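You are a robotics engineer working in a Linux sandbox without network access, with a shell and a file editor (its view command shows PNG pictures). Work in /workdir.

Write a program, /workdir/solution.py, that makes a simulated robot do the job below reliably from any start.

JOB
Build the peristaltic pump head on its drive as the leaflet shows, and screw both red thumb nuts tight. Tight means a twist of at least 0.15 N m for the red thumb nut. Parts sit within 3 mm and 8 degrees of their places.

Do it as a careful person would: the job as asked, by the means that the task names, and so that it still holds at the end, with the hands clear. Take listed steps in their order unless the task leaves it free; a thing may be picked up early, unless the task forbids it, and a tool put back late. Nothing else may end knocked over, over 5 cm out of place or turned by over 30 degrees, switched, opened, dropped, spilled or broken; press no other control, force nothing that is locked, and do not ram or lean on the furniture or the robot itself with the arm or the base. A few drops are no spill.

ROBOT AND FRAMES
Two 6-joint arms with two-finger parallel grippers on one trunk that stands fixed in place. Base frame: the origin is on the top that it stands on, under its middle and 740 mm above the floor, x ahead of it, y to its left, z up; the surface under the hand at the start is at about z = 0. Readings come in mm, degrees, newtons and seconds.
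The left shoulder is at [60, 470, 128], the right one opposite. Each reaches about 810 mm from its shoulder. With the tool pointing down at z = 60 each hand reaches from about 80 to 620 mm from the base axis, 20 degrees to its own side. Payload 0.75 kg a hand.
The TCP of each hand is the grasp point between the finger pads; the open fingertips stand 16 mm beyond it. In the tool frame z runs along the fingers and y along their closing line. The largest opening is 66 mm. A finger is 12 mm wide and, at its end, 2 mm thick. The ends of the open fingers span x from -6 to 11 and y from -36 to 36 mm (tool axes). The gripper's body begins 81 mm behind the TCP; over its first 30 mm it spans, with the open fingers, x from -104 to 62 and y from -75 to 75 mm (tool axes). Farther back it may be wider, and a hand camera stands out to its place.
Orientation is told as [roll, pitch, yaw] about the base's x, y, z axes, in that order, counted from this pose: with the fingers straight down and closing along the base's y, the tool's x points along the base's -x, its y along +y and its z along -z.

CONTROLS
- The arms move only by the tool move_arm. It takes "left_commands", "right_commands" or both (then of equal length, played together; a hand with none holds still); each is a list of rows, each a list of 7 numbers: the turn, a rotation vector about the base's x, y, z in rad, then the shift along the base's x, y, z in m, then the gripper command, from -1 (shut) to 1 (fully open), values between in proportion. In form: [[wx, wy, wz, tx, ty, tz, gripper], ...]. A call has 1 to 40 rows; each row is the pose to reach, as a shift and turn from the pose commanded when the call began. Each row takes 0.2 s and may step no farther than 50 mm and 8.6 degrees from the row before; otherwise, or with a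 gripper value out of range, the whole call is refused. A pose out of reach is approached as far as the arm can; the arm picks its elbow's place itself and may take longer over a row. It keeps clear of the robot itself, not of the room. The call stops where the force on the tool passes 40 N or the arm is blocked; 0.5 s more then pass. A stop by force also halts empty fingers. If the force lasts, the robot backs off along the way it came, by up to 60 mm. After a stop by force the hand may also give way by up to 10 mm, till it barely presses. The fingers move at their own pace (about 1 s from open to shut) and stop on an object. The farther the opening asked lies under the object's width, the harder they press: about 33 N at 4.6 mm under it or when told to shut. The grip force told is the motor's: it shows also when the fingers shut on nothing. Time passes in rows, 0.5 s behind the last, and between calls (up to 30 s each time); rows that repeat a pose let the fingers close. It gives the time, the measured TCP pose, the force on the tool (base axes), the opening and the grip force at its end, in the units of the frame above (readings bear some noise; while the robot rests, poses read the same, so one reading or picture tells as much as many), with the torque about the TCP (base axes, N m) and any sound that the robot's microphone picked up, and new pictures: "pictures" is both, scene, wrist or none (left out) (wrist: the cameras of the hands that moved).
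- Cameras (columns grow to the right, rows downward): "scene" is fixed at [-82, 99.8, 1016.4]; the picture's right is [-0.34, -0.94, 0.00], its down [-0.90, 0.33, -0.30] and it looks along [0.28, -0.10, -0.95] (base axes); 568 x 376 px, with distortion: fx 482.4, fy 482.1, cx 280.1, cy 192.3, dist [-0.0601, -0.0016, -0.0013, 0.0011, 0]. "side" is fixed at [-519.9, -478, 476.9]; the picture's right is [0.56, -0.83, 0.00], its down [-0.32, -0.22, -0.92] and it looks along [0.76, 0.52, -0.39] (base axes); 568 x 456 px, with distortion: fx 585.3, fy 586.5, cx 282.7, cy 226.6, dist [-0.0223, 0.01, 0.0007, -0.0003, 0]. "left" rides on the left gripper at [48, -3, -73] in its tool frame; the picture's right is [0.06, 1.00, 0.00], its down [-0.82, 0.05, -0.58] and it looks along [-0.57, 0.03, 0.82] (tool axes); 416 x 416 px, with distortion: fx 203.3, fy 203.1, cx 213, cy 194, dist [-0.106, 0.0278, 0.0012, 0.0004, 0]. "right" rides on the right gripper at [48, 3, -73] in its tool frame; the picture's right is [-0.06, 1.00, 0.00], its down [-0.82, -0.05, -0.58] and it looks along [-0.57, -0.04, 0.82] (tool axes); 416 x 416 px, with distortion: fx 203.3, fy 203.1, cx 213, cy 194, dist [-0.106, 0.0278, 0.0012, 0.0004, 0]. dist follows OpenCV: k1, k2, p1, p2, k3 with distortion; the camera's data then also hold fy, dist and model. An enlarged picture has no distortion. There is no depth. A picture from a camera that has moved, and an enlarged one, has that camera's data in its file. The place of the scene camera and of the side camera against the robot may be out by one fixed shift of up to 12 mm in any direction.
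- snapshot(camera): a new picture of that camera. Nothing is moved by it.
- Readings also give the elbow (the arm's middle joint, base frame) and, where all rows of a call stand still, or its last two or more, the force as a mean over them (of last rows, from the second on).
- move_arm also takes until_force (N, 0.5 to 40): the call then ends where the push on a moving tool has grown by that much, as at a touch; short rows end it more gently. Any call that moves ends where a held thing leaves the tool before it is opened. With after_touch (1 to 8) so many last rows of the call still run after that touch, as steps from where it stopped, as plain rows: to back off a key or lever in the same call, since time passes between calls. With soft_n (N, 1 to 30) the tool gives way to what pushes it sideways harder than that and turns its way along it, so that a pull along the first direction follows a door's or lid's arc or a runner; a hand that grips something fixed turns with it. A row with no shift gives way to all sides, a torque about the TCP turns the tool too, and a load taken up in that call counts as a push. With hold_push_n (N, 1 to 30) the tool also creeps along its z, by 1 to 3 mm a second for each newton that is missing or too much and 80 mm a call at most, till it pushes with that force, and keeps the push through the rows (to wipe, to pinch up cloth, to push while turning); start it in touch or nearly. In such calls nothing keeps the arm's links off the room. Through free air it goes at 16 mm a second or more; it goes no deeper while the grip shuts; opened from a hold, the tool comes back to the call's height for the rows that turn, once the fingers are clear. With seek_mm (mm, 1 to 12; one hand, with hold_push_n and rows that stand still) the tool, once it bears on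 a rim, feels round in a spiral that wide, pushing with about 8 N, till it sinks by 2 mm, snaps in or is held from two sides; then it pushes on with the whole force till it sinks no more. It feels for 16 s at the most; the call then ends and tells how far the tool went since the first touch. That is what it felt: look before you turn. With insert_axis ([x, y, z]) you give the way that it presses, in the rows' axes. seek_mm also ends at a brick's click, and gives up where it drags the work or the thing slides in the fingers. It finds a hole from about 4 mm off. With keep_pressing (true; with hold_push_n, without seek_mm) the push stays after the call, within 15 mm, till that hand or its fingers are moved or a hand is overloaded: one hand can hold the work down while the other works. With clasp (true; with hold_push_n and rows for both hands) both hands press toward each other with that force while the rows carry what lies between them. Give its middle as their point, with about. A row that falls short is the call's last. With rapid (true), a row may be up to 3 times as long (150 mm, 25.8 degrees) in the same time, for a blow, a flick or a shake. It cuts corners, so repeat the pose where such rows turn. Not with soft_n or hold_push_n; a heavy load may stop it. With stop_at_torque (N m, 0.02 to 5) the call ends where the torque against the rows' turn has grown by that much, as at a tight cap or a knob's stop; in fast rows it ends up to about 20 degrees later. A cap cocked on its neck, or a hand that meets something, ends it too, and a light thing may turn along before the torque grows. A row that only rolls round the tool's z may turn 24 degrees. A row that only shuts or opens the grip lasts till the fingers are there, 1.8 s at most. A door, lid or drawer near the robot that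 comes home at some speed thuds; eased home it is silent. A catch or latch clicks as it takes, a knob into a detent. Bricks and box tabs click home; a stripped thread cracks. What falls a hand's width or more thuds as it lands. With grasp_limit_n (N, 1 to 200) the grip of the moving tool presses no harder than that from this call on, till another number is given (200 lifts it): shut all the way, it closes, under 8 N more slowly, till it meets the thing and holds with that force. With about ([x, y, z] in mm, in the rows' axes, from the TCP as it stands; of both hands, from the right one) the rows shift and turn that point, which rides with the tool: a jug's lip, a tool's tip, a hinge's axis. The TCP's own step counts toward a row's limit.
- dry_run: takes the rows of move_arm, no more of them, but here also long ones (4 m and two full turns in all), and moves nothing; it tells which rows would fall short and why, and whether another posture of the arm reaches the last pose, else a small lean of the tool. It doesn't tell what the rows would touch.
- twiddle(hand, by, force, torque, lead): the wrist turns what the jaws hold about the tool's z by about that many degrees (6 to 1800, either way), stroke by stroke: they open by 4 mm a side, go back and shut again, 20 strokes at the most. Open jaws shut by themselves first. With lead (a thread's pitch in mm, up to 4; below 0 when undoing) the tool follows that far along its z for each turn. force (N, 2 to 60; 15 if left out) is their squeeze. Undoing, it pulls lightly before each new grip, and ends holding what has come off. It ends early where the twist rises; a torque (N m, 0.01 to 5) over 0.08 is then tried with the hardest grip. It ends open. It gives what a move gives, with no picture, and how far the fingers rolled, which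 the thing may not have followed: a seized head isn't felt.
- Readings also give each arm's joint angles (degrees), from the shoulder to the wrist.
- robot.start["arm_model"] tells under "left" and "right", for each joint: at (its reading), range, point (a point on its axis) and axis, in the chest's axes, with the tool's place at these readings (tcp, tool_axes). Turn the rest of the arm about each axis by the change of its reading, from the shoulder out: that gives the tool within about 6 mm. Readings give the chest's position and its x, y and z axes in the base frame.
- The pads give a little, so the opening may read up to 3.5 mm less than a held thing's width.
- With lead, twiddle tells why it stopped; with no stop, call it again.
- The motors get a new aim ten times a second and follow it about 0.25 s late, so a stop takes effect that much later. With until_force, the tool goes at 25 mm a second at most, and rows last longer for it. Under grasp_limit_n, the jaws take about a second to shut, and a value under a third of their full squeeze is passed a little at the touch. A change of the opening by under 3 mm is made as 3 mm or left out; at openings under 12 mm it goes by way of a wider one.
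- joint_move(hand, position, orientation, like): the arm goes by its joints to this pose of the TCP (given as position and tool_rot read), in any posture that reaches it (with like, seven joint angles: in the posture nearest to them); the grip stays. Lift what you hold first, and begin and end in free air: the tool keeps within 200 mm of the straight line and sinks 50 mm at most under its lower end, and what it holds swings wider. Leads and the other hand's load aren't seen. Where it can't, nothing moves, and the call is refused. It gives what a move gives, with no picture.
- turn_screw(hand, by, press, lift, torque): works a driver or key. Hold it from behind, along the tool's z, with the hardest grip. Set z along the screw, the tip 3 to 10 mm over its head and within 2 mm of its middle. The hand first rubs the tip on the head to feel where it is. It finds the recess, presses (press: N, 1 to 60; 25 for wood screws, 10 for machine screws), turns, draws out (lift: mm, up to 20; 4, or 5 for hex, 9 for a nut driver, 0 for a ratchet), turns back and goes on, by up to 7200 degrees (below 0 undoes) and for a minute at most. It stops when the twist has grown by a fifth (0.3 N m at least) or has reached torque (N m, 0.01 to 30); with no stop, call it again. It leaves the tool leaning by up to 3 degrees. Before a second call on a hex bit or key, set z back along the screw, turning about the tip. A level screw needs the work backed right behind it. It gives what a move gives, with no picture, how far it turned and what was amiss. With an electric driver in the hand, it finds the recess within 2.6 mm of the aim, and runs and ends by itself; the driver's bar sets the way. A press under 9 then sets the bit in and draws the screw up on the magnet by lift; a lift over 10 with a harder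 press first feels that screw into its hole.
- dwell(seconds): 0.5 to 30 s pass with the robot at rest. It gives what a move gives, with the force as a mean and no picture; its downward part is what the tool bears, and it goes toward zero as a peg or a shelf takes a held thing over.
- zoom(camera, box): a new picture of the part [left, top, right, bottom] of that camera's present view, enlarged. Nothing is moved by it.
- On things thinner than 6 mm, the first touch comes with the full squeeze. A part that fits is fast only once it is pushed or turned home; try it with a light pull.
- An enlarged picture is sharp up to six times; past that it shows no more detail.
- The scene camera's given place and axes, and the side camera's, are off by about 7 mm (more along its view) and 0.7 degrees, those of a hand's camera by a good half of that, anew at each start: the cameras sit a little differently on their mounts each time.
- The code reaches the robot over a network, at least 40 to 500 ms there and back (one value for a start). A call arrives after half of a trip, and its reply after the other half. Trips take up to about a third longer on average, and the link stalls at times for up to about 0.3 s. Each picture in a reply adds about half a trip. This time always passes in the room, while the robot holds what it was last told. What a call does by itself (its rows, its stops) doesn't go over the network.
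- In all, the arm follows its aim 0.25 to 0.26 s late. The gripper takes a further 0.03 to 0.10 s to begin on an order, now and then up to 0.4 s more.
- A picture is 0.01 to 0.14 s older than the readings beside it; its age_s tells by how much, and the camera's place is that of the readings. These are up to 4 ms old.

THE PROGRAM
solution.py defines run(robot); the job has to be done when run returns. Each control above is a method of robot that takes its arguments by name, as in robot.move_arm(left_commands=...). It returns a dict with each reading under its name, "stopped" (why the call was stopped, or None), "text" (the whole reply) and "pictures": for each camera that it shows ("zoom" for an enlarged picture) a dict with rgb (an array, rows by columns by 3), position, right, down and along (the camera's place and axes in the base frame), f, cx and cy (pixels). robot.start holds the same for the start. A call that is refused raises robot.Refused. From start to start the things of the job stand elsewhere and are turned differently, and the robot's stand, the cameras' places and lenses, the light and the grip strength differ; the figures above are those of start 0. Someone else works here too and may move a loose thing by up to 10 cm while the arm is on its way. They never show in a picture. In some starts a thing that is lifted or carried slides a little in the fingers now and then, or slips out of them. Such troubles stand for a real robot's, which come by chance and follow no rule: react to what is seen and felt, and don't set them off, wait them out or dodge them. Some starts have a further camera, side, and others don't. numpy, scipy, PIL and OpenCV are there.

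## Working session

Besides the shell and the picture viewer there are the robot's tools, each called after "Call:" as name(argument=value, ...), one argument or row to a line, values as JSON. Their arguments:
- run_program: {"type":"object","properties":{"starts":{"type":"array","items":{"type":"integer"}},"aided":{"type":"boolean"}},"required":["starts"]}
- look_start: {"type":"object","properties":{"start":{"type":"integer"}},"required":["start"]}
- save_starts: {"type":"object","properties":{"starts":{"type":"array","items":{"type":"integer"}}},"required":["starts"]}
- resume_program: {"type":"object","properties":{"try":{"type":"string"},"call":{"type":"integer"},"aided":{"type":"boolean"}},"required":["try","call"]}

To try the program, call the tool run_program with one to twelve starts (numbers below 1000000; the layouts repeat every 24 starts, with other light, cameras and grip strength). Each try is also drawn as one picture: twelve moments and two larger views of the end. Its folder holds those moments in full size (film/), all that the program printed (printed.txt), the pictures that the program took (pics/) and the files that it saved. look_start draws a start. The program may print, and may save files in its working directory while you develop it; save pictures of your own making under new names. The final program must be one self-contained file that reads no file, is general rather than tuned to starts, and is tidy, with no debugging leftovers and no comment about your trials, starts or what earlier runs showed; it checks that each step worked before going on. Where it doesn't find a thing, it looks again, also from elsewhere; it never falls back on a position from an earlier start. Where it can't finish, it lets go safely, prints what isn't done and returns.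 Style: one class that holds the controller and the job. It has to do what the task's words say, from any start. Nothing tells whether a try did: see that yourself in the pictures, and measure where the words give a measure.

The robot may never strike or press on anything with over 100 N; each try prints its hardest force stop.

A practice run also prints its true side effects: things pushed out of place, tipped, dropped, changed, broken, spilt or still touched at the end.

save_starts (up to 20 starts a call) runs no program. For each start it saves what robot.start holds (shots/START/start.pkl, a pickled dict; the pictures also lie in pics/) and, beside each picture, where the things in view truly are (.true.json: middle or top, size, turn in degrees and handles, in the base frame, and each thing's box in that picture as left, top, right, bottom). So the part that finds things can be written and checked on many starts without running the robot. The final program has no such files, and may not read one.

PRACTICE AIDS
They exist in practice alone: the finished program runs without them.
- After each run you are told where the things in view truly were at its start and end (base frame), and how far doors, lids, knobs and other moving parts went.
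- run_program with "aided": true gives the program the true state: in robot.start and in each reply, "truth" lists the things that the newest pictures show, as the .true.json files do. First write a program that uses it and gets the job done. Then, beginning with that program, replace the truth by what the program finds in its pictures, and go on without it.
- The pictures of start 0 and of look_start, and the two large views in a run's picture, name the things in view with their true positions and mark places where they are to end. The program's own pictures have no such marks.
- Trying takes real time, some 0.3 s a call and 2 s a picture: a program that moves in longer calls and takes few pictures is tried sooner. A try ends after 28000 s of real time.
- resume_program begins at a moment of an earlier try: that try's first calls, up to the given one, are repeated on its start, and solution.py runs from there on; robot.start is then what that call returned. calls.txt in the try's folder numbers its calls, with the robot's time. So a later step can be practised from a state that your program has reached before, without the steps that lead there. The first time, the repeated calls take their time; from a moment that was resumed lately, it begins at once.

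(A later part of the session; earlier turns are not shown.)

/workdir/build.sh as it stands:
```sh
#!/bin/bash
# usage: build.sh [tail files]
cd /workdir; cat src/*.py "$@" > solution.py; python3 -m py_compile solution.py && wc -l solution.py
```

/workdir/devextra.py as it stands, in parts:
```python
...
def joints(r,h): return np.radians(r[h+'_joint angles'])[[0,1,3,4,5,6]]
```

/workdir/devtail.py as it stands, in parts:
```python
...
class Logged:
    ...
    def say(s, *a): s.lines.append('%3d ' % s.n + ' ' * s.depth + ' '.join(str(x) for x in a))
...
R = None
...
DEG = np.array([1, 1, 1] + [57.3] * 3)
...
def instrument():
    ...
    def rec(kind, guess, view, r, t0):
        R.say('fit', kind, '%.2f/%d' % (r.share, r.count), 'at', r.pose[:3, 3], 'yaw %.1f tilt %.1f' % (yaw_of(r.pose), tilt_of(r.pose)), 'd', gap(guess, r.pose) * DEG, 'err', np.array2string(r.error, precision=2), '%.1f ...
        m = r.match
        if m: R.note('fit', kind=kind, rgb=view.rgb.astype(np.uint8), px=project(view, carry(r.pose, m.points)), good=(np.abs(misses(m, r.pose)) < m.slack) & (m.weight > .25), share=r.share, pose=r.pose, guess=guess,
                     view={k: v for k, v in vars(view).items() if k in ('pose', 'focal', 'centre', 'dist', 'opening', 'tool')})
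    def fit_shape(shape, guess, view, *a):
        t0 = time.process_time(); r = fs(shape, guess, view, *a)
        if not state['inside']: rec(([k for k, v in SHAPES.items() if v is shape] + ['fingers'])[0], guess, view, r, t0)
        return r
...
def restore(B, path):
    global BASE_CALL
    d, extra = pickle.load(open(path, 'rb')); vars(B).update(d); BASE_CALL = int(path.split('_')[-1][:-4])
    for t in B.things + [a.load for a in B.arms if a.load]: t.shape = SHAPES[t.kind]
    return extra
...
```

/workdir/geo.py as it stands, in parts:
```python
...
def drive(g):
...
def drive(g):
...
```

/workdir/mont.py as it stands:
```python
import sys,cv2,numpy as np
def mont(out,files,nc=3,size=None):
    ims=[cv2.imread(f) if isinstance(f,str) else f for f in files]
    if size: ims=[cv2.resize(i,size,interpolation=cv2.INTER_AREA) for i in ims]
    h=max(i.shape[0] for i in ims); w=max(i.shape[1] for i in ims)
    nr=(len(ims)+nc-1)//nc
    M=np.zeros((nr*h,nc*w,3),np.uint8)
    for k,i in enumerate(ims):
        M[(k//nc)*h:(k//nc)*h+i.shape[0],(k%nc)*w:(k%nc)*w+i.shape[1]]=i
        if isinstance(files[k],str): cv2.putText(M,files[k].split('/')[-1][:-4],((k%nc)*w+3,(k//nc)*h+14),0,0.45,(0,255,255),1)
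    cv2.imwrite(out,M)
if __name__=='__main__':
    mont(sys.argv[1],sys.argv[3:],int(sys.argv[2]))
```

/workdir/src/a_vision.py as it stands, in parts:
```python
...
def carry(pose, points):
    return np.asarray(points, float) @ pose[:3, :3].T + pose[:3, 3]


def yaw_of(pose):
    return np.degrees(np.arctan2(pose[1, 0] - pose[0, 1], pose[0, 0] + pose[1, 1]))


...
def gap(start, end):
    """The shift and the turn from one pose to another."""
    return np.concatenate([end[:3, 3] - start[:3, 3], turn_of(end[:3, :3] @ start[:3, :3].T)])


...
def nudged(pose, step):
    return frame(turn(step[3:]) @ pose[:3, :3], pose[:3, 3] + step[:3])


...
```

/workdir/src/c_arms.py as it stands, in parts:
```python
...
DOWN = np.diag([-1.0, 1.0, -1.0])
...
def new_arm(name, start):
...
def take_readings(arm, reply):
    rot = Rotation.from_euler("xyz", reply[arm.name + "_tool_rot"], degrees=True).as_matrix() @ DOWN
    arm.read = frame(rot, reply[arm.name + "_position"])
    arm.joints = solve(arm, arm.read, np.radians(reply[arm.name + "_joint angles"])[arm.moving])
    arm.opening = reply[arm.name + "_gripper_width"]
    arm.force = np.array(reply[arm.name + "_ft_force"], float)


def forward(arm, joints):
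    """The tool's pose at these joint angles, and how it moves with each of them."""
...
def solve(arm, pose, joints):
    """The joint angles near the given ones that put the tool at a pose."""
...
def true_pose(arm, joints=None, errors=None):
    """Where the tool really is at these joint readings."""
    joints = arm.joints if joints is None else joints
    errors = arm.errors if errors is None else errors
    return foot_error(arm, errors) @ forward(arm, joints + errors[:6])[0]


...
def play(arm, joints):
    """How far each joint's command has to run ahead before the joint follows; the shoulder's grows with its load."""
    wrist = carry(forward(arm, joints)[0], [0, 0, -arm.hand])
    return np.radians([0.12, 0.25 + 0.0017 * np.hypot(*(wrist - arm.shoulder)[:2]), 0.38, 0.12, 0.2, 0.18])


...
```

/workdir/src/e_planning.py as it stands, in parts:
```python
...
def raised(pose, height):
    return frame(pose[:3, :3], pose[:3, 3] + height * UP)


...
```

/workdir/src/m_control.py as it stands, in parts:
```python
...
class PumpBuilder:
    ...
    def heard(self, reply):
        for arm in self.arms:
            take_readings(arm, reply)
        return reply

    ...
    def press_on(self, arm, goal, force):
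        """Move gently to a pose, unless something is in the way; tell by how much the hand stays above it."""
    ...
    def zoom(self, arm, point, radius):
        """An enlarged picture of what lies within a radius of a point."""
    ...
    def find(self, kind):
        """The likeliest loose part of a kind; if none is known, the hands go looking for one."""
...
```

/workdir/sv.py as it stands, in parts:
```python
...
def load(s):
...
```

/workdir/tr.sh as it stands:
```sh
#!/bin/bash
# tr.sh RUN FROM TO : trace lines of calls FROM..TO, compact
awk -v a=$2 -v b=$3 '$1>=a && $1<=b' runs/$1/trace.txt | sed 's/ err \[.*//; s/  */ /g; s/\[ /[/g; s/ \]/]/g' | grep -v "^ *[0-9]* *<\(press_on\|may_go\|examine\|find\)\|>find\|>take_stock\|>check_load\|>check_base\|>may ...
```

```bash
cd /workdir
cat > t_nut.py <<'E'
RESUME = True
def dev(B):
    name, goal, seat = restore(B, '/workdir/runs/014_start1/ckpt_311.pkl')
    arm = [a for a in B.arms if a.name == name][0]
    nut = arm.load
    def state(tag, r=None):
        p = true_pose(arm)
        R.say(tag, 'tool', p[:3, 3], 'yaw %.1f' % yaw_of(p[:3, :3] @ DOWN), 'w', arm.opening, 'F', arm.force)
        if r: R.say(r['text'][:420].replace('\n', ' | '), [k for k in r if not k.startswith(('left', 'right'))])
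    def see(h):
        place = B.drive.pose @ seat
        v = B.zoom(arm, carry(place, [0, 0, 2]), 26)
        f = max((fit_shape(nut.shape, raised(place, z), v, (3, 2, 1, 0.6), (2, 2, 3, 2, 2, 3)) for z in h), key=merit)
        R.say('NUT', gap(place, f.pose) * DEG, f.share)
    B.press_on(arm, raised(goal, -6), 10)
    state('touch'); see([-2])
    for k in range(5):
        r = B.heard(R.twiddle(hand=name, by=720 if k else 360, force=15, torque=0.3, lead=1.0))
        state('tw', r); see([-2, -6, -10])
        if r['stopped']: break
E
./build.sh devtail.py t_nut.py
```

```text
1696 solution.py
```

Call:
resume_program(
  try="014_start1",
  call=311,
)

```text
start 1: the program ran to its end; ended at 520 s after 4 calls; force stops 0; side effects: pp nut0 is still touched; picture: runs/015_start1/film.png
truly, at the start (base frame, mm): pump drive middle [247.0, -5.0, 58.0], turned 26.0 degrees; rotor middle [215.0, -365.0, 16.0], turned -124.0 degrees; rotor plate middle [202.0, -268.0, 22.0], turned -90.0 degrees; roller middle [90.0, -323.0, 10.0], turned 140.0 degrees; roller middle [283.0, -145.0, 10.0], turned -154.0 degrees; roller middle [116.0, -174.0, 10.0], turned -144.0 degrees; roller middle [94.0, 42.0, 10.0], turned 89.0 degrees; tube cassette middle [259.0, 295.0, 13.0], turned 41.0 degrees; red thumb nut middle [181.0, 175.0, 7.0], turned 104.0 degrees; red thumb nut middle [28.0, 210.0, 7.0], turned -43.0 degrees; pump head leaflet middle [505.0, 72.0, 133.0], turned -90.0 degrees; rotor rest middle [201.0, -224.0, 9.0], turned -90.0 degrees
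truly, at the end (base frame, mm): pump drive middle [247.0, -5.0, 58.0], turned 26.0 degrees; rotor middle [253.0, -18.0, 85.0], turned 115.0 degrees; rotor plate middle [253.0, -17.0, 99.0], turned -155.0 degrees; roller middle [261.0, -36.0, 85.0], turned 6.0 degrees; roller middle [234.0, -26.0, 85.0], turned -144.0 degrees; roller middle [244.0, 2.0, 85.0], turned -50.0 degrees; roller middle [271.0, -9.0, 85.0], turned 52.0 degrees; tube cassette middle [247.0, -5.0, 79.0], turned 26.0 degrees; red thumb nut middle [225.0, 40.0, 105.0], turned -124.0 degrees; red thumb nut middle [28.0, 210.0, 7.0], turned -43.0 degrees; pump head leaflet middle [505.0, 72.0, 133.0], turned -90.0 degrees; rotor rest middle [201.0, -223.0, 9.0], turned -90.0 degrees
```

```bash
cd /workdir; cut -c1-700 runs/015_start1/trace.txt; tail -5 runs/015_start1/calls.txt | cut -c1-200
```

```text
  0 >press_on L [223.5  39.4 117. ] 10
  1  mv 3 went [-0.5  0.2 -7.1] off [-0.6 -0.2  0.9 -0.  -0.2 -0. ] F [ 2.5 -9.9  1.1] w 18.5 10 
  1 <press_on 0.9
  1 touch tool [222.9  39.3 117.9] yaw -124.4 w 18.5 F [ 2.5 -9.9  1.1]
  2 fit nut 0.00/0 at [223.3  38.7  99.8] yaw 25.2 tilt 0.5 d [ 0.  0.  0. -0. -0.  0.] err [2. 2. 3. 2. 2. 3.] 0.0s
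  2 NUT [ 0.  0. -2. -0. -0.  0.] 0.0
  3 twiddle {'hand': 'left', 'by': 360, 'force': 15, 'torque': 0.3, 'lead': 1.0}  the arm has no room for the strokes
  3 tw tool [223.1  37.9 114.9] yaw 112.1 w 19.1 F [ 1.2 -0.2  8.1]
  3 t: 519.8 | left_position: [220.5, 28.0, 116.0] | left_tool_rot: [-3.0, 3.9, 112.4] | left_ft_force: [1.2, -0.2, 8.1] | left_moment: [0.17, 0.16, 0.07] | left_gripper_width: 19.1 | left_grip_force: 15.7 | left_joint angles: [71.4, 21.5, 0.0, 82.1, -3.4, 72.7, -175.2] | left_elbow: [113.0, 313.0, 385.1] | right_position: [201.4, -358.2, 310.1] | right_tool_rot: [1.4, 0.7, 44.6] | right_ft_force: [-0.5, -0.8, -0.2] | right_moment: [0.01, 0.01, ['stopped', 'text', 't', 'chest position', 'chest axes', 'fingers rolled', 'strokes', 'pictures']
  4 fit nut 0.93/40 at [222.9  38.9  96. ] yaw 25.2 tilt 1.1 d [-0.4  0.1 -3.8 -1.2 -0.4 -0. ] err [0.45 0.86 1.1  1.53 1.51 3.  ] 0.0s
  4 fit nut 0.86/37 at [222.7  39.4  95.2] yaw 25.2 tilt 0.7 d [-0.6  0.7 -0.6 -0.6 -0.2 -0. ] err [0.44 0.84 1.06 1.51 1.47 3.  ] 0.0s
  4 fit nut 0.00/0 at [223.3  38.7  91.8] yaw 25.2 tilt 0.5 d [ 0.  0.  0. -0. -0.  0.] err [2. 2. 3. 2. 2. 3.] 0.0s
  4 NUT [-0.4  0.1 -5.8 -1.2 -0.4 -0. ] 0.9302325581395349
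  4 cpu 2
311 480.9 s zoom
312 482.6 s move_arm
313 482.9 s zoom
314 519.8 s twiddle
315 520.1 s zoom
```

```bash
cd /workdir && python3 - <<'E'
import pickle
log=pickle.load(open('runs/015_start1/log.pkl','rb'))
for e in log:
    if e['call']=='twiddle':
        t=e['r']['text']; print(t[t.find('chest axes'):]); print(e['r']['fingers rolled'], e['r']['strokes'])
    if 'r' in e and 'left_joint angles' in e['r']: print(e['call'], e['r']['left_joint angles'], e['r']['left_position'], e['r']['left_moment'])
print(log[0]['r']['arm_model']['left']['range'])
E
python3 fitpics.py 015_start1 /tmp/a.png 2:r 4:0
```

```text
start [70.6, 21.7, 0.0, 79.7, -1.6, 76.0, -53.0] [221.1, 29.3, 125.8] [0.15, 0.08, 0.0]
move_arm [70.9, 21.6, 0.0, 81.4, -2.3, 74.0, -52.5] [220.5, 29.5, 118.8] [0.13, 0.08, -0.01]
chest axes: [[1.0, 0.0, 0.0001], [0.0, 1.0, 0.0], [-0.0001, 0.0, 1.0]]
fingers rolled: 198.0
strokes: 6
stopped: the arm has no room for the strokes
198.0 6
twiddle [71.4, 21.5, 0.0, 82.1, -3.4, 72.7, -175.2] [220.5, 28.0, 116.0] [0.17, 0.16, 0.07]
[[-175.0, 175.0], [-104.0, 70.0], [0.0, 0.0], [2.0, 178.0], [-175.0, 175.0], [-105.0, 126.0], [-175.0, 175.0]]
```

View /tmp/a.png

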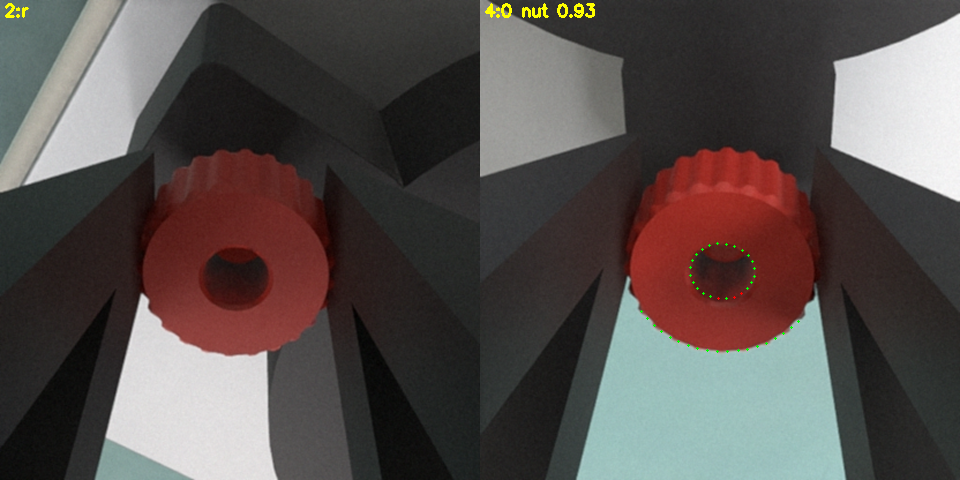

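```bash
cd /workdir && cat > t_nut.py <<'E'
RESUME = True
def dev(B):
    name, goal, seat = restore(B, '/workdir/runs/014_start1/ckpt_311.pkl')
    arm = [a for a in B.arms if a.name == name][0]
    nut = arm.load; last = {}
    def state(tag, r):
        p = true_pose(arm)
        R.say(tag, 't', r['t'], 'tool', p[:3, 3], 'j6 %.1f' % np.degrees(arm.joints[5]), 'w', arm.opening, 'F', arm.force, 'Mz', r[name + '_moment'][2], 'g', r[name + '_grip_force'], r['stopped'] or '', r.get('sound', ''))
    def see():
        place = B.drive.pose @ seat
        lens = arm.lens; r = R.zoom(camera=name, box=[150, 100, 290, 240])
        R.say('TRUTH', [(t.get('middle'), t.get('turn_deg', t.get('turned'))) if 'nut' in t['name'] else None for t in r['truth'] if 'nut' in t['name']] if 'truth' in r else r.keys())
        last['r'] = r
    def rows(deg, dz, opening, step=23.5, pre=0):
        n = int(np.ceil(abs(deg) / step)); ax = arm.read[:3, 2]; g = 2 * opening / 66 - 1
        return [[0] * 6 + [g]] * pre + [[*(ax * np.radians(deg) * (i + 1) / n).tolist(), *(ax * dz / 1000 * (i + 1) / n).tolist(), g] for i in range(n)]
    def go(tag, rw, **k):
        r = B.heard(R.move_arm(**{name + '_commands': rw}, **k)); state(tag, r); return r
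    B.press_on(arm, raised(goal, -6), 10)
    see(); R.say(last['r'].get('truth'))
    for k in range(14):
        span = 150 - np.degrees(arm.joints[5])
        try: r = go('turn', rows(span, span / 360, 0), grasp_limit_n=14, stop_at_torque=0.1)
        except R.Refused: r = go('turn0', rows(span, 0, 0), grasp_limit_n=14, stop_at_torque=0.1)
        see()
        if r['stopped']: break
        go('open', [[0] * 6 + [2 * 29 / 66 - 1]])
        go('back', rows(-150 - np.degrees(arm.joints[5]), 0, 29))
        go('shut', [[0] * 6 + [-1]], grasp_limit_n=14)
E
./build.sh devtail.py t_nut.py
```

```text
1705 solution.py
```

Call:
resume_program(
  try="014_start1",
  call=311,
  aided=true,
)

```text
start 1: the program ran to its end; ended at 566 s after 72 calls; force stops 0; side effects: none; picture: runs/016_start1/film.png
truly, at the start (base frame, mm): pump drive middle [247.0, -5.0, 58.0], turned 26.0 degrees; rotor middle [215.0, -365.0, 16.0], turned -124.0 degrees; rotor plate middle [202.0, -268.0, 22.0], turned -90.0 degrees; roller middle [90.0, -323.0, 10.0], turned 140.0 degrees; roller middle [283.0, -145.0, 10.0], turned -154.0 degrees; roller middle [116.0, -174.0, 10.0], turned -144.0 degrees; roller middle [94.0, 42.0, 10.0], turned 89.0 degrees; tube cassette middle [259.0, 295.0, 13.0], turned 41.0 degrees; red thumb nut middle [181.0, 175.0, 7.0], turned 104.0 degrees; red thumb nut middle [28.0, 210.0, 7.0], turned -43.0 degrees; pump head leaflet middle [505.0, 72.0, 133.0], turned -90.0 degrees; rotor rest middle [201.0, -224.0, 9.0], turned -90.0 degrees
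truly, at the end (base frame, mm): pump drive middle [247.0, -5.0, 58.0], turned 26.0 degrees; rotor middle [253.0, -18.0, 85.0], turned 115.0 degrees; rotor plate middle [253.0, -17.0, 99.0], turned -155.0 degrees; roller middle [261.0, -36.0, 85.0], turned 6.0 degrees; roller middle [234.0, -26.0, 85.0], turned -144.0 degrees; roller middle [244.0, 2.0, 85.0], turned -50.0 degrees; roller middle [271.0, -9.0, 85.0], turned 52.0 degrees; tube cassette middle [247.0, -5.0, 79.0], turned 26.0 degrees; red thumb nut middle [225.0, 40.0, 105.0], turned -61.0 degrees; red thumb nut middle [28.0, 210.0, 7.0], turned -43.0 degrees; rotor rest middle [201.0, -223.0, 9.0], turned -90.0 degrees; pump head leaflet middle [505.0, 72.0, 133.0], turned -90.0 degrees
```

```bash
cd /workdir; cut -c1-420 runs/016_start1/trace.txt | sed 's/  */ /g'
```

```text
 0 >press_on L [223.5 39.4 117. ] 10
 1 mv 3 went [-0.6 -0. -7.1] off [-0.7 -0.4 0.9 -0. -0.2 -0. ] F [ 2.3 -9.1 0.7] w 18.5 10 
 1 <press_on 0.9
 2 TRUTH [(None, None), (None, None)]
 2 [{'name': 'pump drive', 'centre': [247.0, -5.0, 58.0], 'size': [140.0, 152.0, 116.0], 'yaw': 26.0, 'tilt': 0, 'foot_top_z': [0.0, 116.0]}, {'name': 'rotor', 'centre': [253.0, -18.0, 85.0], 'size': [58.0, 58.0, 32.0], 'yaw': 115.0, 'tilt': 0, 'foot_top_z': [69.0, 101.0]}, {'name': 'rotor plate', 'centre': [253.0, -17.0, 99.0], 'size': [58.0, 58.0, 8.0], 'yaw': -155.0, 'tilt': 0, 'foot_top_z': [95.0, 103.0]}, {'nam
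 3 turn t 485.0 tool [222.9 41. 130.9] j6 -175.0 w 18.8 F [-2.1 7.4 -2.8] Mz -0.05 g 16.5 
 4 TRUTH [(None, None), (None, None)]
 5 open t 486.6 tool [222.9 40.7 131.5] j6 -175.2 w 28.7 F [-3.2 8.2 -1.3] Mz 0.04 g 0.0 
 6 back t 487.5 tool [221.5 40. 131.6] j6 -175.2 w 28.7 F [-0.6 1.8 1.6] Mz 0.02 g 0.1 
 7 shut t 489.7 tool [221.8 39.5 131. ] j6 -175.2 w 0.0 F [ 0.7 -1.2 1.2] Mz 0.01 g 3.8 
 8 turn t 490.7 tool [221.7 39.6 130.9] j6 -175.2 w 0.0 F [ 0.1 -1.5 1.7] Mz -0.01 g 4.0 
 9 TRUTH [(None, None), (None, None)]
 10 open t 492.4 tool [220.6 39.3 131. ] j6 -175.3 w 29.0 F [-2.3 5.6 -1.8] Mz -0.04 g 0.0 
 11 back t 493.4 tool [219.3 38.7 130.9] j6 -175.3 w 29.0 F [-0.5 2.7 0.8] Mz 0.01 g 0.1 
 12 shut t 495.6 tool [218.9 38.4 130.6] j6 -175.1 w 0.0 F [ 1.4 -2.7 1.8] Mz -0.01 g 18.7 
 13 turn t 496.6 tool [218.5 38.7 130.4] j6 -175.1 w 0.0 F [0.2 1.2 1.6] Mz -0.04 g 18.6 
 14 TRUTH [(None, None), (None, None)]
 15 open t 498.3 tool [218.6 38.2 130. ] j6 -175.3 w 29.0 F [ 0.2 -2.6 2. ] Mz 0.02 g 0.1 
 16 back t 499.3 tool [217.4 37.7 130. ] j6 -175.2 w 29.0 F [ 0.1 -1.4 0.9] Mz -0.01 g 0.0 
 17 shut t 501.5 tool [216.6 38. 129.8] j6 -175.2 w 0.0 F [ 0.1 -1.5 1.5] Mz 0.03 g 17.6 
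 18 turn t 502.4 tool [216.6 38. 129.7] j6 -175.3 w 0.0 F [ 0.2 -0.6 2.2] Mz 0.05 g 18.2 
 19 TRUTH [(None, None), (None, None)]
 20 open t 504.2 tool [216.4 37.9 129.5] j6 -175.4 w 29.0 F [ 0.2 -0.3 1. ] Mz 0.03 g 0.1 
 21 back t 505.2 tool [216.1 37.8 129.4] j6 -175.3 w 29.0 F [ 0.8 2.2 -0.1] Mz 0.03 g 0.0 
 22 shut t 507.4 tool [216. 37.8 129.5] j6 -175.3 w 0.0 F [0.5 0.2 1.3] Mz -0.01 g 17.6 
 23 turn t 508.3 tool [215.5 37.4 129.3] j6 -175.3 w 0.0 F [-0.6 0.9 0.9] Mz -0.02 g 17.4 
 24 TRUTH [(None, None), (None, None)]
 25 open t 510.1 tool [215.3 37.3 129.1] j6 -175.2 w 29.0 F [ 0.4 -1.3 2. ] Mz 0.05 g 0.1 
 26 back t 511.1 tool [213.9 36.9 129. ] j6 -175.4 w 29.0 F [-0.1 2.5 -0.1] Mz 0.01 g 0.1 
 27 shut t 513.2 tool [213.8 36.9 128.9] j6 -175.4 w 0.0 F [0.2 1.2 0.8] Mz 0.0 g 17.7 
 28 turn t 514.2 tool [213.6 36.8 128.9] j6 -175.3 w 0.0 F [ 1.6 -1.9 1.1] Mz 0.06 g 17.8 
 29 TRUTH [(None, None), (None, None)]
 30 open t 516.0 tool [213.4 36.8 128.7] j6 -175.3 w 29.0 F [0.6 1.1 0.8] Mz 0.03 g 0.1 
 31 back t 516.9 tool [211.7 36.1 128.7] j6 -175.3 w 29.0 F [-0.1 3.2 -0.3] Mz 0.02 g 0.0 
 32 shut t 519.1 tool [211.6 36. 128.6] j6 -175.3 w 0.0 F [-0.2 0.3 0.1] Mz 0.0 g 0.7 
 33 turn t 520.1 tool [211.1 35.9 128.7] j6 -175.4 w 0.0 F [ 0.2 -3.2 2. ] Mz -0.02 g 0.9 
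 34 TRUTH [(None, None), (None, None)]
 35 open t 521.9 tool [207.9 34.9 128.6] j6 -175.3 w 29.0 F [-0.9 1.5 -0.1] Mz -0.02 g 0.1 
 36 back t 522.8 tool [208. 34.9 128.5] j6 -175.4 w 29.0 F [-0.6 1.9 0.1] Mz 0.0 g 0.1 
 37 shut t 525.0 tool [209.2 34.8 128.3] j6 -175.3 w 0.0 F [ 1.9 -4.7 2.3] Mz 0.0 g 23.7 
 38 turn t 526.0 tool [209.1 34.9 128.1] j6 -175.3 w 0.0 F [ 1.3 -3.7 2. ] Mz -0.02 g 24.2 
 39 TRUTH [(None, None), (None, None)]
 40 open t 527.7 tool [198.4 31.4 127.9] j6 -175.3 w 28.1 F [-5.2 -3.4 1.5] Mz -0.06 g 0.2 
 41 back t 528.7 tool [198.3 31.4 127.9] j6 -175.3 w 28.1 F [-3.1 -7.2 5.6] Mz -0.01 g 0.1 
 42 shut t 530.7 tool [205.7 34.5 127.5] j6 -175.4 w 0.0 F [ 0.3 -0.7 0.6] Mz -0.01 g 3.9 
 43 turn t 531.6 tool [206.5 34.8 127.5] j6 -175.3 w 0.0 F [ 0.6 1.2 -0.1] Mz 0.01 g 4.2 
 44 TRUTH [(None, None), (None, None)]
 45 open t 533.4 tool [197.8 31.9 127.3] j6 -175.4 w 28.1 F [-3.5 -2.4 1.9] Mz -0.02 g 0.1 
 46 back t 534.4 tool [197.6 31.8 127.1] j6 -175.2 w 28.4 F [-3.8 -5.2 2.3] Mz 0.03 g 0.0 
 47 shut t 536.5 tool [203.3 34. 126.9] j6 -175.3 w 1.0 F [-1.1 2.7 -0.8] Mz 0.02 g 0.0 
 48 turn t 537.5 tool [203.3 34. 127. ] j6 -175.3 w 1.0 F [-0.2 -0.8 0.4] Mz -0.02 g 0.1 
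 49 TRUTH [(None, None), (None, None)]
 50 open t 539.3 tool [197.4 32.1 126.6] j6 -175.3 w 28.4 F [-2.4 -5.4 1.8] Mz 0.03 g 0.0 
 51 back t 540.3 tool [197.2 31.9 126.5] j6 -175.2 w 28.4 F [-1.7 -2.6 1.5] Mz -0.02 g 0.1 
 52 shut t 542.4 tool [200.8 33.3 126.3] j6 -175.3 w 0.0 F [-0.3 -3. 1.6] Mz 0.03 g 23.8 
 53 turn t 543.4 tool [200.9 33.4 126.2] j6 -175.3 w 0.0 F [-0.2 -2.5 0.8] Mz 0.02 g 24.7 
 54 TRUTH [(None, None), (None, None)]
 55 open t 545.2 tool [196.8 31.9 125.8] j6 -175.3 w 28.4 F [-1. -4.3 1.9] Mz 0.04 g 0.1 
 56 back t 546.1 tool [196.7 31.9 125.7] j6 -175.3 w 28.7 F [-1.8 -5.7 2.8] Mz -0.05 g 0.0 
 57 shut t 548.5 tool [198.9 32.9 125.5] j6 -175.3 w 0.0 F [-0.2 0.3 -1.1] Mz 0.0 g 5.1 
 58 turn t 549.5 tool [198.9 32.9 125.5] j6 -175.3 w 0.0 F [ 0.1 -0.4 -0.5] Mz 0.0 g 5.4 
 59 TRUTH [(None, None), (None, None)]
 60 open t 551.3 tool [196.5 32.4 125.5] j6 -175.3 w 28.7 F [-0.1 -1.7 1.1] Mz -0.03 g 0.1 
 61 back t 552.2 tool [196.3 32.4 124.9] j6 -175.2 w 28.7 F [ 0.3 -5.7 4.8] Mz -0.03 g 0.0 
 62 shut t 554.4 tool [196.8 33.1 123.6] j6 -175.1 w 0.0 F [ 0.7 -4.2 1.6] Mz 0.02 g 18.2 
 63 turn t 555.4 tool [197.3 33.2 123.5] j6 -175.2 w 0.0 F [ 2. -4.5 1. ] Mz 0.05 g 17.9 
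 64 TRUTH [(None, None), (None, None)]
 65 open t 557.1 tool [195.4 33.2 123.4] j6 -175.2 w 29.0 F [-0.9 -3.5 1.7] Mz 0.03 g 0.1 
 66 back t 558.1 tool [195.3 33.1 123.4] j6 -175.3 w 29.0 F [ 0.8 -1.4 -0.1] Mz 0.02 g 0.0 
 67 shut t 560.3 tool [195.1 32.9 123.5] j6 -175.2 w 0.0 F [-0.6 0.8 -1.1] Mz -0.01 g 20.4 
 68 turn t 561.3 tool [195.7 32.9 123.5] j6 -175.1 w 0.0 F [ 1.7 -5. 1.5] Mz 0.07 g 19.9 
 69 TRUTH [(None, None), (None, None)]
 70 open t 563.0 tool [195.2 33. 123.4] j6 -175.1 w 29.0 F [ 0.5 -2.6 0.8] Mz 0.0 g 0.1 
 71 back t 564.0 tool [193.8 32.1 123.3] j6 -175.2 w 29.0 F [ 2.1 -4.6 1.8] Mz 0.02 g 0.1 
 72 shut t 566.2 tool [193.3 32.3 122.8] j6 -175.2 w 0.0 F [ 0.6 -6.1 1.9] Mz 0.02 g 18.1 
 72 cpu 1
```

```bash
cd /workdir && python3 - <<'E'
s=open('t_nut.py').read()
s=s.replace("span = 150 - np.degrees(arm.joints[5])","span = 150 + np.degrees(arm.joints[5])")
s=s.replace("rows(-150 - np.degrees(arm.joints[5]), 0, 29)","rows(-150 + np.degrees(arm.joints[5]), 0, 29)")
s=s.replace("""[(t.get('middle'), t.get('turn_deg', t.get('turned'))) if 'nut' in t['name'] else None for t in r['truth'] if 'nut' in t['name']]""","""[(t['centre'], t['yaw'], t['tilt']) for t in r['truth'] if 'nut' in t['name'] and t['centre'][2] > 50]""")
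s=s.replace("; R.say(last['r'].get('truth'))","")
s=s.replace("        if r['stopped']: break\n","        if r['stopped']: break\n        if arm.opening < 10: return\n")
open('t_nut.py','w').write(s)
E
./build.sh devtail.py t_nut.py
```

```text
1706 solution.py
```

Call:
resume_program(
  try="014_start1",
  call=311,
  aided=true,
)

```text
start 1: the program ran to its end; ended at 495 s after 9 calls; force stops 0; side effects: none; picture: runs/017_start1/film.png
truly, at the start (base frame, mm): pump drive middle [247.0, -5.0, 58.0], turned 26.0 degrees; rotor middle [215.0, -365.0, 16.0], turned -124.0 degrees; rotor plate middle [202.0, -268.0, 22.0], turned -90.0 degrees; roller middle [90.0, -323.0, 10.0], turned 140.0 degrees; roller middle [283.0, -145.0, 10.0], turned -154.0 degrees; roller middle [116.0, -174.0, 10.0], turned -144.0 degrees; roller middle [94.0, 42.0, 10.0], turned 89.0 degrees; tube cassette middle [259.0, 295.0, 13.0], turned 41.0 degrees; red thumb nut middle [181.0, 175.0, 7.0], turned 104.0 degrees; red thumb nut middle [28.0, 210.0, 7.0], turned -43.0 degrees; pump head leaflet middle [505.0, 72.0, 133.0], turned -90.0 degrees; rotor rest middle [201.0, -224.0, 9.0], turned -90.0 degrees
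truly, at the end (base frame, mm): pump drive middle [247.0, -5.0, 58.0], turned 26.0 degrees; rotor middle [253.0, -18.0, 85.0], turned 115.0 degrees; rotor plate middle [253.0, -17.0, 99.0], turned -155.0 degrees; roller middle [261.0, -36.0, 85.0], turned 6.0 degrees; roller middle [234.0, -26.0, 85.0], turned -144.0 degrees; roller middle [244.0, 2.0, 85.0], turned -50.0 degrees; roller middle [271.0, -9.0, 85.0], turned 52.0 degrees; tube cassette middle [247.0, -5.0, 79.0], turned 26.0 degrees; red thumb nut middle [225.0, 40.0, 105.0], turned -68.0 degrees; red thumb nut middle [28.0, 210.0, 7.0], turned -43.0 degrees; pump head leaflet middle [505.0, 72.0, 133.0], turned -90.0 degrees; rotor rest middle [201.0, -223.0, 9.0], turned -90.0 degrees
```

```bash
cd /workdir; cut -c1-220 runs/017_start1/trace.txt | sed 's/  */ /g' | grep -v "open t\|back t"
```

```text
 0 >press_on L [223.5 39.4 117. ] 10
 1 mv 3 went [-0.6 -0. -7.1] off [-0.7 -0.4 0.9 -0. -0.2 -0. ] F [ 2.3 -9.1 0.7] w 18.5 10 
 1 <press_on 0.9
 2 TRUTH [([225.0, 40.0, 106.0], 71.0, 1)]
 3 turn t 484.9 tool [222.3 40.8 128.6] j6 -151.1 w 18.8 F [-1.9 5. -2.6] Mz -0.06 g 16.5 
 4 TRUTH [([224.0, 41.0, 117.0], -26.0, 3)]
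 7 shut t 492.8 tool [224.7 38.3 128.8] j6 149.6 w 7.6 F [ 1.7 -1.8 2.8] Mz -0.02 g 11.8 
 8 turn t 494.7 tool [223.3 41. 131.9] j6 72.9 w 0.0 F [-0.7 1.6 -1.3] Mz -0.01 g 24.1 stopped in row 4 (left hand): the held thing left the tool; the commanded pose is now the measured one 
 9 TRUTH [([225.0, 40.0, 105.0], -68.0, 0)]
 9 cpu 1
```

```bash
cd /workdir && python3 - <<'E'
import pickle, numpy as np
np.set_printoptions(precision=4,suppress=True,linewidth=200)
log=pickle.load(open('runs/017_start1/log.pkl','rb'))
for e in log:
    if 'r' in e and 'left_joint angles' in e['r']:
        r=e['r']; print(e['call'], r['t'], r['left_joint angles'], r['left_position'], r['left_tool_rot'], r['left_ft_force'], r['left_moment'])
        if 'k' in e: print('   ', len(e['k']['left_commands']), np.array(e['k']['left_commands'][-1]), {k:v for k,v in e['k'].items() if k!='left_commands'}, [l for l in r['text'].split('\n') if not l.startswith(('left_','right_','chest','t:'))])
E
ls runs/017_start1 runs/017_start1/film
```

```text
start 480.9 [70.6, 21.7, 0.0, 79.7, -1.6, 76.0, -53.0] [221.2, 29.3, 126.0] [3.0, -0.3, -123.9] [3.1, -8.4, 0.0] [0.15, 0.1, 0.03]
move_arm 482.6 [70.9, 21.6, 0.0, 81.4, -2.2, 73.9, -52.6] [220.4, 29.3, 118.8] [3.8, -0.2, -124.0] [2.3, -9.1, 0.7] [0.16, 0.12, -0.01]
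    4 [-0.006  -0.0086 -0.0045 -0.0018 -0.0003 -0.009  -1.    ] {'until_force': 10} ["left joints allow a turn about the tool's z of: [120.0, -220.0]"]
move_arm 484.9 [69.9, 21.5, 0.0, 79.4, 0.2, 77.1, -151.1] [220.1, 31.3, 129.1] [1.2, 1.6, 139.2] [-1.9, 5.0, -2.6] [-0.09, -0.1, -0.06]
    5 [ 0.0901 -0.0679 -1.6972  0.     -0.     -0.0003 -1.    ] {'grasp_limit_n': 14, 'stop_at_torque': 0.1} ["left joints allow a turn about the tool's z of: [20.0, -320.0]"]
move_arm 486.5 [69.9, 21.5, 0.0, 79.4, 0.2, 77.1, -151.5] [220.1, 31.2, 129.2] [1.2, 1.7, 138.8] [-1.7, 2.6, 0.2] [0.01, -0.04, -0.03]
    1 [ 0.      0.      0.      0.      0.      0.     -0.1212] {} ["left joints allow a turn about the tool's z of: [20.0, -320.0]"]
move_arm 489.9 [69.6, 22.5, 0.0, 78.2, 1.0, 78.3, 148.7] [219.9, 29.8, 127.1] [0.3, 1.4, 79.4] [-0.3, -0.4, -0.8] [-0.12, -0.06, -0.01]
    13 [-0.0448  0.1857  5.2576  0.     -0.     -0.     -0.1212] {} ["left joints allow a turn about the tool's z of: [320.0, -20.0]"]
move_arm 492.8 [69.4, 22.3, 0.0, 78.1, 0.8, 77.9, 149.5] [222.5, 28.8, 129.2] [-0.2, 1.8, 80.3] [1.7, -1.8, 2.8] [-0.23, -0.08, -0.02]
    1 [ 0  0  0  0  0  0 -1] {'grasp_limit_n': 14} ["left joints allow a turn about the tool's z of: [320.0, -20.0]"]
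move_arm 494.7 [69.3, 22.2, 0.0, 77.7, 1.4, 79.2, 72.9] [221.2, 31.6, 132.1] [-1.2, 1.0, 3.9] [-0.7, 1.6, -1.3] [-0.16, -0.08, -0.01]
    13 [-0.0097 -0.165  -5.226  -0.     -0.     -0.0008 -1.    ] {'grasp_limit_n': 14, 'stop_at_torque': 0.1} ["left joints allow a turn about the tool's z of: [240.0, -100.0]", 'stopped in row 4 (left hand): the held thing left the tool; the commanded pose is now the measured one']
runs/017_start1:
calls.txt
film
film.png
log.pkl
pics
printed.txt
solution.py
state.pkl
trace.txt

runs/017_start1/film:
00_480s.png
01_480s.png
02_480s.png
03_480s.png
04_480s.png
05_480s.png
06_495s.png
07_495s.png
08_495s.png
09_495s.png
10_495s.png
11_495s.png
```

```bash
cd /workdir && cat lib.py | head -20; cat > dr.py <<'E'
import sys, pickle, numpy as np
from lib import *
np.set_printoptions(precision=2, suppress=True, linewidth=200)
log = pickle.load(open('runs/%s/log.pkl' % sys.argv[1], 'rb'))
start = log[0]['r']
arms = {n: new_arm(n, start) for n in ('left', 'right')}
cmd = {n: a.read.copy() for n, a in arms.items()}
k = 0
for e in log[1:]:
    if e['call'] == 'dry_run' and k == 0: print(e['r']); k = 1
    if e['call'] != 'move_arm': continue
    for n, a in arms.items():
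        rows = e['k'].get(n + '_commands')
        if not rows: continue
        before = a.joints.copy(); take_readings(a, e['r'])
        r = np.array(rows[-1]); cmd[n] = nudged(cmd[n], np.concatenate([r[3:6] * 1000, r[:3]]))
        q = solve(a, cmd[n], a.joints)
        if n == sys.argv[2] and (e['n'] % int(sys.argv[3]) == 0 or e['r']['stopped']):
            print(e['n'], 'lead', np.degrees(q - a.joints), 'moved', np.degrees(a.joints - before).round(1), (e['r']['stopped'] or '')[:90])
E
OMP_NUM_THREADS=1 python3 dr.py 014_start1 right 5 | cut -c1-300
```

```text
import glob,pickle,time,sys
for _f in sorted(glob.glob('/workdir/src/*.py')): exec(compile(open(_f).read(),_f,'exec'))
from mont import mont
np.set_printoptions(precision=2,suppress=True,linewidth=200)
def draw(view,fit,k=2,base=None):
    im=cv2.resize(view.rgb[...,::-1].astype(np.uint8),None,fx=k,fy=k,interpolation=cv2.INTER_CUBIC) if base is None else base
    for m in [fit.match] if fit.match else []:
        if m.view is not view: continue
        u=project(view,carry(fit.pose,m.points)); ms=misses(m,fit.pose)
        for p,e,w in zip(u,ms,m.weight):
            c=(0,255,0) if abs(e)<m.slack and w>0.25 else (0,0,255)
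            cv2.circle(im,(int(round((p[0]+.5)*k*4-2)),int(round((p[1]+.5)*k*4-2))),4,c,-1,cv2.LINE_AA,2)
    return im
25 lead [ 0.84  0.81  1.02 -1.1  -2.27  1.32] moved [ -6.5   6.6  42.5   2.4 -49.9 -61.8] 
{'stopped': None, 'text': 'every row is in reach', 'every row is in reach': '', 'pictures': {}}
30 lead [ 1.35  1.68  0.54 -1.79 -2.11  2.8 ] moved [-0.1  4.4  2.7  0.  -7.  -0.1] 
40 lead [-0.14 -1.5  -0.01  0.67 -0.19 -0.24] moved [ 0.  -0.1  0.1 -0.  -0.5  0. ] 
45 lead [-0.5   0.06 -0.38  0.92 -0.02 -0.3 ] moved [ 0.  -0.  -0.2  0.1  0.6  0.1] 
50 lead [-0.62  0.04 -0.18  1.   -0.18 -0.39] moved [-0.  -0.   0.1  0.  -0.1  0.2] 
55 lead [-0.25 -1.34  0.14  0.58 -0.28 -0.54] moved [ 0.  -0.1  0.1  0.4 -0.3 -0.3] 
60 lead [-0.45 -1.26 -1.02  1.06  0.31 -0.51] moved [-0.  -0.  -0.   0.2 -0.   0.2] 
65 lead [-0.49  0.76 -0.8   1.    0.1  -0.62] moved [-0.1  0.4 -0.6  0.2  0.7 -0.2] 
70 lead [ 0.58  1.91  0.24 -0.41 -1.23  0.63] moved [  7.3 -44.7  73.5   2.5 -12.8 -83.6] 
75 lead [ 0.34  1.28 -0.59 -0.67 -1.09  0.73] moved [ 0.   0.   0.  -0.4 -0.2  0.5] 
80 lead [-0.71  0.01  0.34  1.55 -0.97 -0.56] moved [-16.5  34.3 -69.8   9.2  13.5 123. ] 
85 lead [-0.72 -1.83  0.57  1.56 -1.   -1.73] moved [-0.5 -0.5  0.8  0.5 -0.8 -0.8] 
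90 lead [-0.41 -1.95  0.85  1.46 -1.25 -1.23] moved [-0.  -0.1  0.3 -0.2 -0.3 -0.6] 
95 lead [-0.38  0.52  0.95  1.36 -1.57 -1.4 ] moved [-0.1  1.   2.   0.4 -2.9 -0.7] 
105 lead [-0.51  1.52 -0.53  0.7  -0.06 -1.05] moved [-0.1  0.   0.1  0.4 -0.1 -0. ] 
115 lead [ 0.34 -1.02  0.19 -1.26 -1.    0.71] moved [-0.  -0.1  0.  -0.1  0.2 -0. ] 
125 lead [ 0.34 -1.62  0.31 -1.06 -1.01  0.41] moved [-0.   0.  -0.6 -0.   0.7 -0.1] 
130 lead [ 0.14 -2.42  1.   -0.72 -1.46  0.26] moved [-1.9 -3.5  6.7  5.1 -7.5 -2.3] 
135 lead [ 0.3  -2.31  0.01 -1.07 -0.68  0.7 ] moved [-0.1 -0.7 -6.8 -0.7  8.4  0.4] 
175 lead [-0.19  0.99 -0.56  0.1   0.18 -0.08] moved [-0.   0.2 -0.  -0.   0.1  0. ] 
190 lead [ 0.07  1.26 -0.05  0.06  0.41  0.01] moved [ 0.1 -0.1  0.2 -0.1 -0.2 -0. ] 
200 lead [ 0.41  1.68 -0.15 -0.74 -0.83  0.85] moved [ 0.   0.2 -0.  -0.1  0.   0.1] 
210 lead [-0.56 -1.89 -0.04  0.83 -0.14 -0.74] moved [-0.  -0.5  0.4 -0.3 -0.3  0. ] 
220 lead [-0.28  0.47 -0.68  0.9   0.34 -0.47] moved [ 0.1  0.1 -0.  -0.2  0.   0.1] 
225 lead [-0.34  0.53  0.11  0.77 -0.44 -0.37] moved [ 0.   0.2  1.2 -0.1 -1.4  0. ] 
230 lead [-0.22 -1.65 -1.03  0.65  0.58 -0.3 ] moved [ 0.  -0.3 -6.5 -0.   7.4 -0.2] 
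```

```bash
cd /workdir && cat plot.py | head -30; cat > dr.py <<'E'
import sys, pickle, numpy as np
from lib import *
np.set_printoptions(precision=2, suppress=True, linewidth=200)
log = pickle.load(open('runs/%s/log.pkl' % sys.argv[1], 'rb'))
start = log[0]['r']
arms = {n: new_arm(n, start) for n in ('left', 'right')}
cmd = {n: a.read.copy() for n, a in arms.items()}
out = {n: [] for n in arms}
for e in log[1:]:
    if e['call'] != 'move_arm': continue
    for n, a in arms.items():
        rows = e['k'].get(n + '_commands')
        if not rows: continue
        before = a.joints.copy(); take_readings(a, e['r'])
        c0 = cmd[n]; qs = []
        for r in np.array(rows):
            cmd[n] = nudged(c0, np.concatenate([r[3:6] * 1000, r[:3]]))
        moved = a.joints - before
        lim = play(a, a.joints)
        a.lead = np.clip(a.lead + 8 * moved, -lim, lim)
        est = forward(a, a.joints + a.lead)[0]
        g = gap(est, cmd[n])
        out[n].append([e['n'], *g[:3], *np.degrees(est[:3, :3].T @ g[3:]), np.degrees(np.abs(moved)).min(), bool(e['r']['stopped'])])
for n in out:
    o = np.array(out[n]); print(n)
    for i in range(0, len(o), 8): print(int(o[i, 0]), np.median(o[i:i + 8, 1:7], axis=0), 'sd', o[i:i + 8, 1:7].std(0).round(1), int(o[i:i + 8, 8].sum()))
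E
OMP_NUM_THREADS=1 python3 dr.py 014_start1 | cut -c1-300;  OMP_NUM_THREADS=1 python3 dr.py 014_start6 | cut -c1-300
```

```text
import cv2,numpy as np
COL=[(200,60,0),(0,0,220),(0,150,0),(160,0,160),(0,140,200),(80,80,80),(200,200,0)]
def plot(series,title='',size=(400,260),xs=None,dots=True):
    W,H=size; im=np.full((H,W,3),255,np.uint8)
    ys=np.concatenate([np.ravel(s) for s in series]); lo,hi=np.nanmin(ys),np.nanmax(ys); hi+=1e-6
    X=[np.arange(len(s)) if xs is None else np.array(xs[i]) for i,s in enumerate(series)]; x0,x1=min(x.min() for x in X),max(x.max() for x in X)+1e-9
    fy=lambda y:int(H-12-(y-lo)/(hi-lo)*(H-34)); fx=lambda x:int(40+(x-x0)/(x1-x0)*(W-50))
    st=10**np.floor(np.log10((hi-lo)/2)); st*= 1 if (hi-lo)/st<8 else 2 if (hi-lo)/st<14 else 5
    for y in np.arange(np.ceil(lo/st)*st,hi,st):
        cv2.line(im,(40,fy(y)),(W,fy(y)),(225,225,225)); cv2.putText(im,'%g'%round(y,4),(0,fy(y)+4),0,.35,(0,0,0))
    for i,(s,x) in enumerate(zip(series,X)):
        P=np.array([(fx(a),fy(b)) for a,b in zip(x,s)]); cv2.polylines(im,[P],False,COL[i%7],1,cv2.LINE_AA)
        if dots:
            for p in P: cv2.circle(im,tuple(int(v) for v in p),2,COL[i%7],-1)
    cv2.putText(im,title+' x %.3g..%.3g'%(x0,x1),(45,12),0,.42,(0,0,0)); return im
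left
2 [ 0.31 -0.78 -0.23 -1.35 -0.06 -0.05] sd [0.9 3.5 4.9 0.8 0.6 0.1] 0
143 [ 1.49 -2.91  3.26 -2.32  0.27  0.17] sd [0.6 1.3 3.9 0.6 0.5 0.3] 0
158 [ 1.38 -2.78 -3.54 -1.61  0.42  0.16] sd [1.1 0.7 5.1 0.7 0.4 0.2] 0
236 [ 2.73 -3.38 -6.96 -1.   -0.17 -0.13] sd [  2.2 113.1  26.7   0.6   0.6   5.5] 1
249 [  -0.79 -264.05  -68.58    0.19    0.04   12.31] sd [1.3 0.8 0.5 0.1 0.2 0.1] 0
262 [  -2.43 -264.39  -52.38    0.3    -1.61   12.24] sd [ 1.2  1.2 10.2  0.1  1.1  0.2] 0
277 [  -2.42 -263.55  -67.81    0.3     0.15   12.32] sd [0.9 1.  7.5 0.1 0.9 0.2] 0
285 [  -1.71 -264.53  -56.38    0.29   -0.88   12.2 ] sd [0.9 0.5 3.4 0.2 0.5 0.2] 0
293 [  -2.01 -264.71  -64.1    -0.23   -0.24   12.1 ] sd [1.9 1.2 5.8 0.5 0.6 0.2] 0
308 [  -1.94 -263.76  -46.94   -2.36   -0.42   12.04] sd [0.1 0.  5.2 0.6 0.4 0.1] 0
right
1 [-0.07 -0.39 -3.41  1.05  0.08 -0.03] sd [1.3 1.2 4.7 0.7 0.4 0.2] 0
30 [ 1.8   1.51  6.31 -1.    0.61 -0.04] sd [1.3 1.  5.6 1.3 0.2 0.2] 0
41 [ 1.92  0.87  1.56 -0.41  0.65  0.1 ] sd [0.7 1.5 6.7 0.8 0.1 0.1] 0
51 [ 0.41  0.96 12.34 -1.32  0.46 -0.07] sd [0.8 1.2 6.4 0.9 0.2 0.2] 0
59 [ 0.95  1.88  8.   -1.31  0.66  0.11] sd [1.1 0.8 7.9 0.9 0.3 0.2] 0
67 [ 0.91  2.92 -3.72  0.52  0.15  0.09] sd [1.1 2.2 4.7 0.6 0.7 0.1] 0
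80 [ 0.55  1.9   6.29 -0.48  1.89 -0.29] sd [1.  1.1 7.1 0.6 0.6 0.3] 0
94 [ 0.84  3.17 -0.51 -0.51  1.28 -0.22] sd [0.6 1.  4.9 0.6 0.6 0.3] 0
106 [ 0.62  1.61  2.2   1.69 -0.04 -0.08] sd [1.3 1.4 5.9 0.8 0.6 0.3] 0
121 [ 0.71  1.48  9.67  2.2  -0.65  0.12] sd [1.1 0.5 7.9 0.7 0.6 0.1] 0
132 [ 3.08  0.45  4.66  1.11 -0.1   0.05] sd [1.9 2.6 3.4 1.  0.4 0.2] 0
175 [ 1.28  1.86  3.14 -0.44 -0.44 -0.07] sd [1.3 1.  6.2 0.5 0.5 0.2] 0
190 [ 1.58  1.32 -2.97  0.57  0.04  0.06] sd [1.5 2.1 6.8 0.6 0.8 0.2] 0
203 [ 1.08  0.16  9.21 -1.29  0.61 -0.02] sd [1.1 0.6 7.1 0.8 0.2 0.2] 0
217 [ 0.97  1.74  8.99 -1.11  0.73 -0.12] sd [1.3 0.9 3.1 0.4 0.2 0.2] 0
225 [ 0.53  1.75 -3.96  0.25  0.7   0.02] sd [0.9 1.2 5.4 0.7 0.3 0.2] 0
left
2 [ 0.44 -0.76 -1.64 -0.9   0.01  0.14] sd [1.1 1.6 4.  0.6 0.5 0.2] 0
58 [ 3.6  -6.85 11.26 -2.23 -0.67  0.07] sd [1.6 1.7 6.3 0.6 0.4 0.1] 0
72 [ 2.67 -3.66  2.89 -1.78  0.09  0.18] sd [0.5 1.1 3.5 0.5 0.2 0.2] 0
82 [ 2.61 -3.41  1.6  -1.99  0.22  0.01] sd [0.8 1.9 2.8 0.3 0.2 0.2] 0
91 [ 3.17 -4.58  0.83  0.4  -0.3   0.07] sd [0.6 1.4 3.3 0.3 0.4 0.3] 0
106 [ 4.64 -3.48  1.95  0.56 -0.33  0.06] sd [1.  0.5 7.9 0.9 0.5 0.2] 0
117 [ 2.76 -5.6  11.49 -1.42 -1.04  0.16] sd [0.5 2.1 4.8 1.  0.5 0.2] 0
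129 [ 3.71 -4.72  6.01 -1.62 -1.15  0.32] sd [1.3 2.5 7.6 0.5 0.7 0.2] 0
144 [ 3.3  -4.79  4.29 -1.01 -0.66  0.29] sd [1.  1.2 2.2 1.  0.2 0.1] 0
156 [ 2.25 -3.61  6.89 -1.46  1.06  0.16] sd [1.2 1.8 6.6 1.2 1.1 0.3] 0
171 [ 2.77 -3.15  2.9  -1.51  0.98  0.17] sd [0.9 1.1 4.4 0.6 0.3 0.1] 0
179 [ 3.48 -5.02 10.39  1.37  0.63  0.2 ] sd [1.8 1.5 2.5 1.2 0.3 0.3] 0
191 [ 2.33 -4.63  9.12  0.49  0.37  0.08] sd [0.9 1.1 5.2 1.4 0.8 0.4] 0
206 [ 2.93 -4.17  2.9  -1.05 -0.91  0.17] sd [0.6 1.2 4.  0.6 0.3 0.2] 0
249 [ 0.48 -3.57 -8.24 -0.29 -0.1   0.48] sd [3.  2.1 4.4 0.6 0.7 0.2] 1
260 [-1.33 -1.33 -7.3  -1.17  1.46  0.56] sd [0.6 1.6 3.2 0.5 0.8 0.3] 0
273 [-2.13 -0.67 -1.18 -0.11  2.2  -0.33] sd [1.1 1.4 8.1 0.6 1.  0.4] 0
297 [-1.35 -0.16 -2.69  0.16  2.32 -0.11] sd [0.7 0.8 7.9 0.6 1.2 0.4] 0
321 [-1.68  0.29 -6.92 -0.48  1.33  0.04] sd [0.2 0.4 5.6 0.3 0.7 0.2] 0
right
1 [ 0.07  0.37 -5.96  1.56 -0.15 -0.02] sd [1.1 1.1 4.7 0.8 0.4 0.2] 0
33 [ 0.68  3.   -7.67  0.56  0.39  0.02] sd [0.9 2.  4.3 0.8 0.6 0.2] 0
48 [ 0.62  4.36 -8.29  0.68 -0.3  -0.12] sd [0.9 2.6 7.7 0.5 0.5 0.2] 1
213 [ -0.37   0.54 -22.68   1.61   0.62  -0.19] sd [1.3 1.7 8.3 0.8 1.5 0.5] 0
228 [ -0.18  -0.16 -12.34   2.69   3.18   0.2 ] sd [0.6 1.  9.  0.5 0.7 0.3] 0
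239 [ -1.59  -0.43 -15.12   2.78   2.96  -0.05] sd [0.3 1.8 7.8 0.5 1.1 0.3] 0
```

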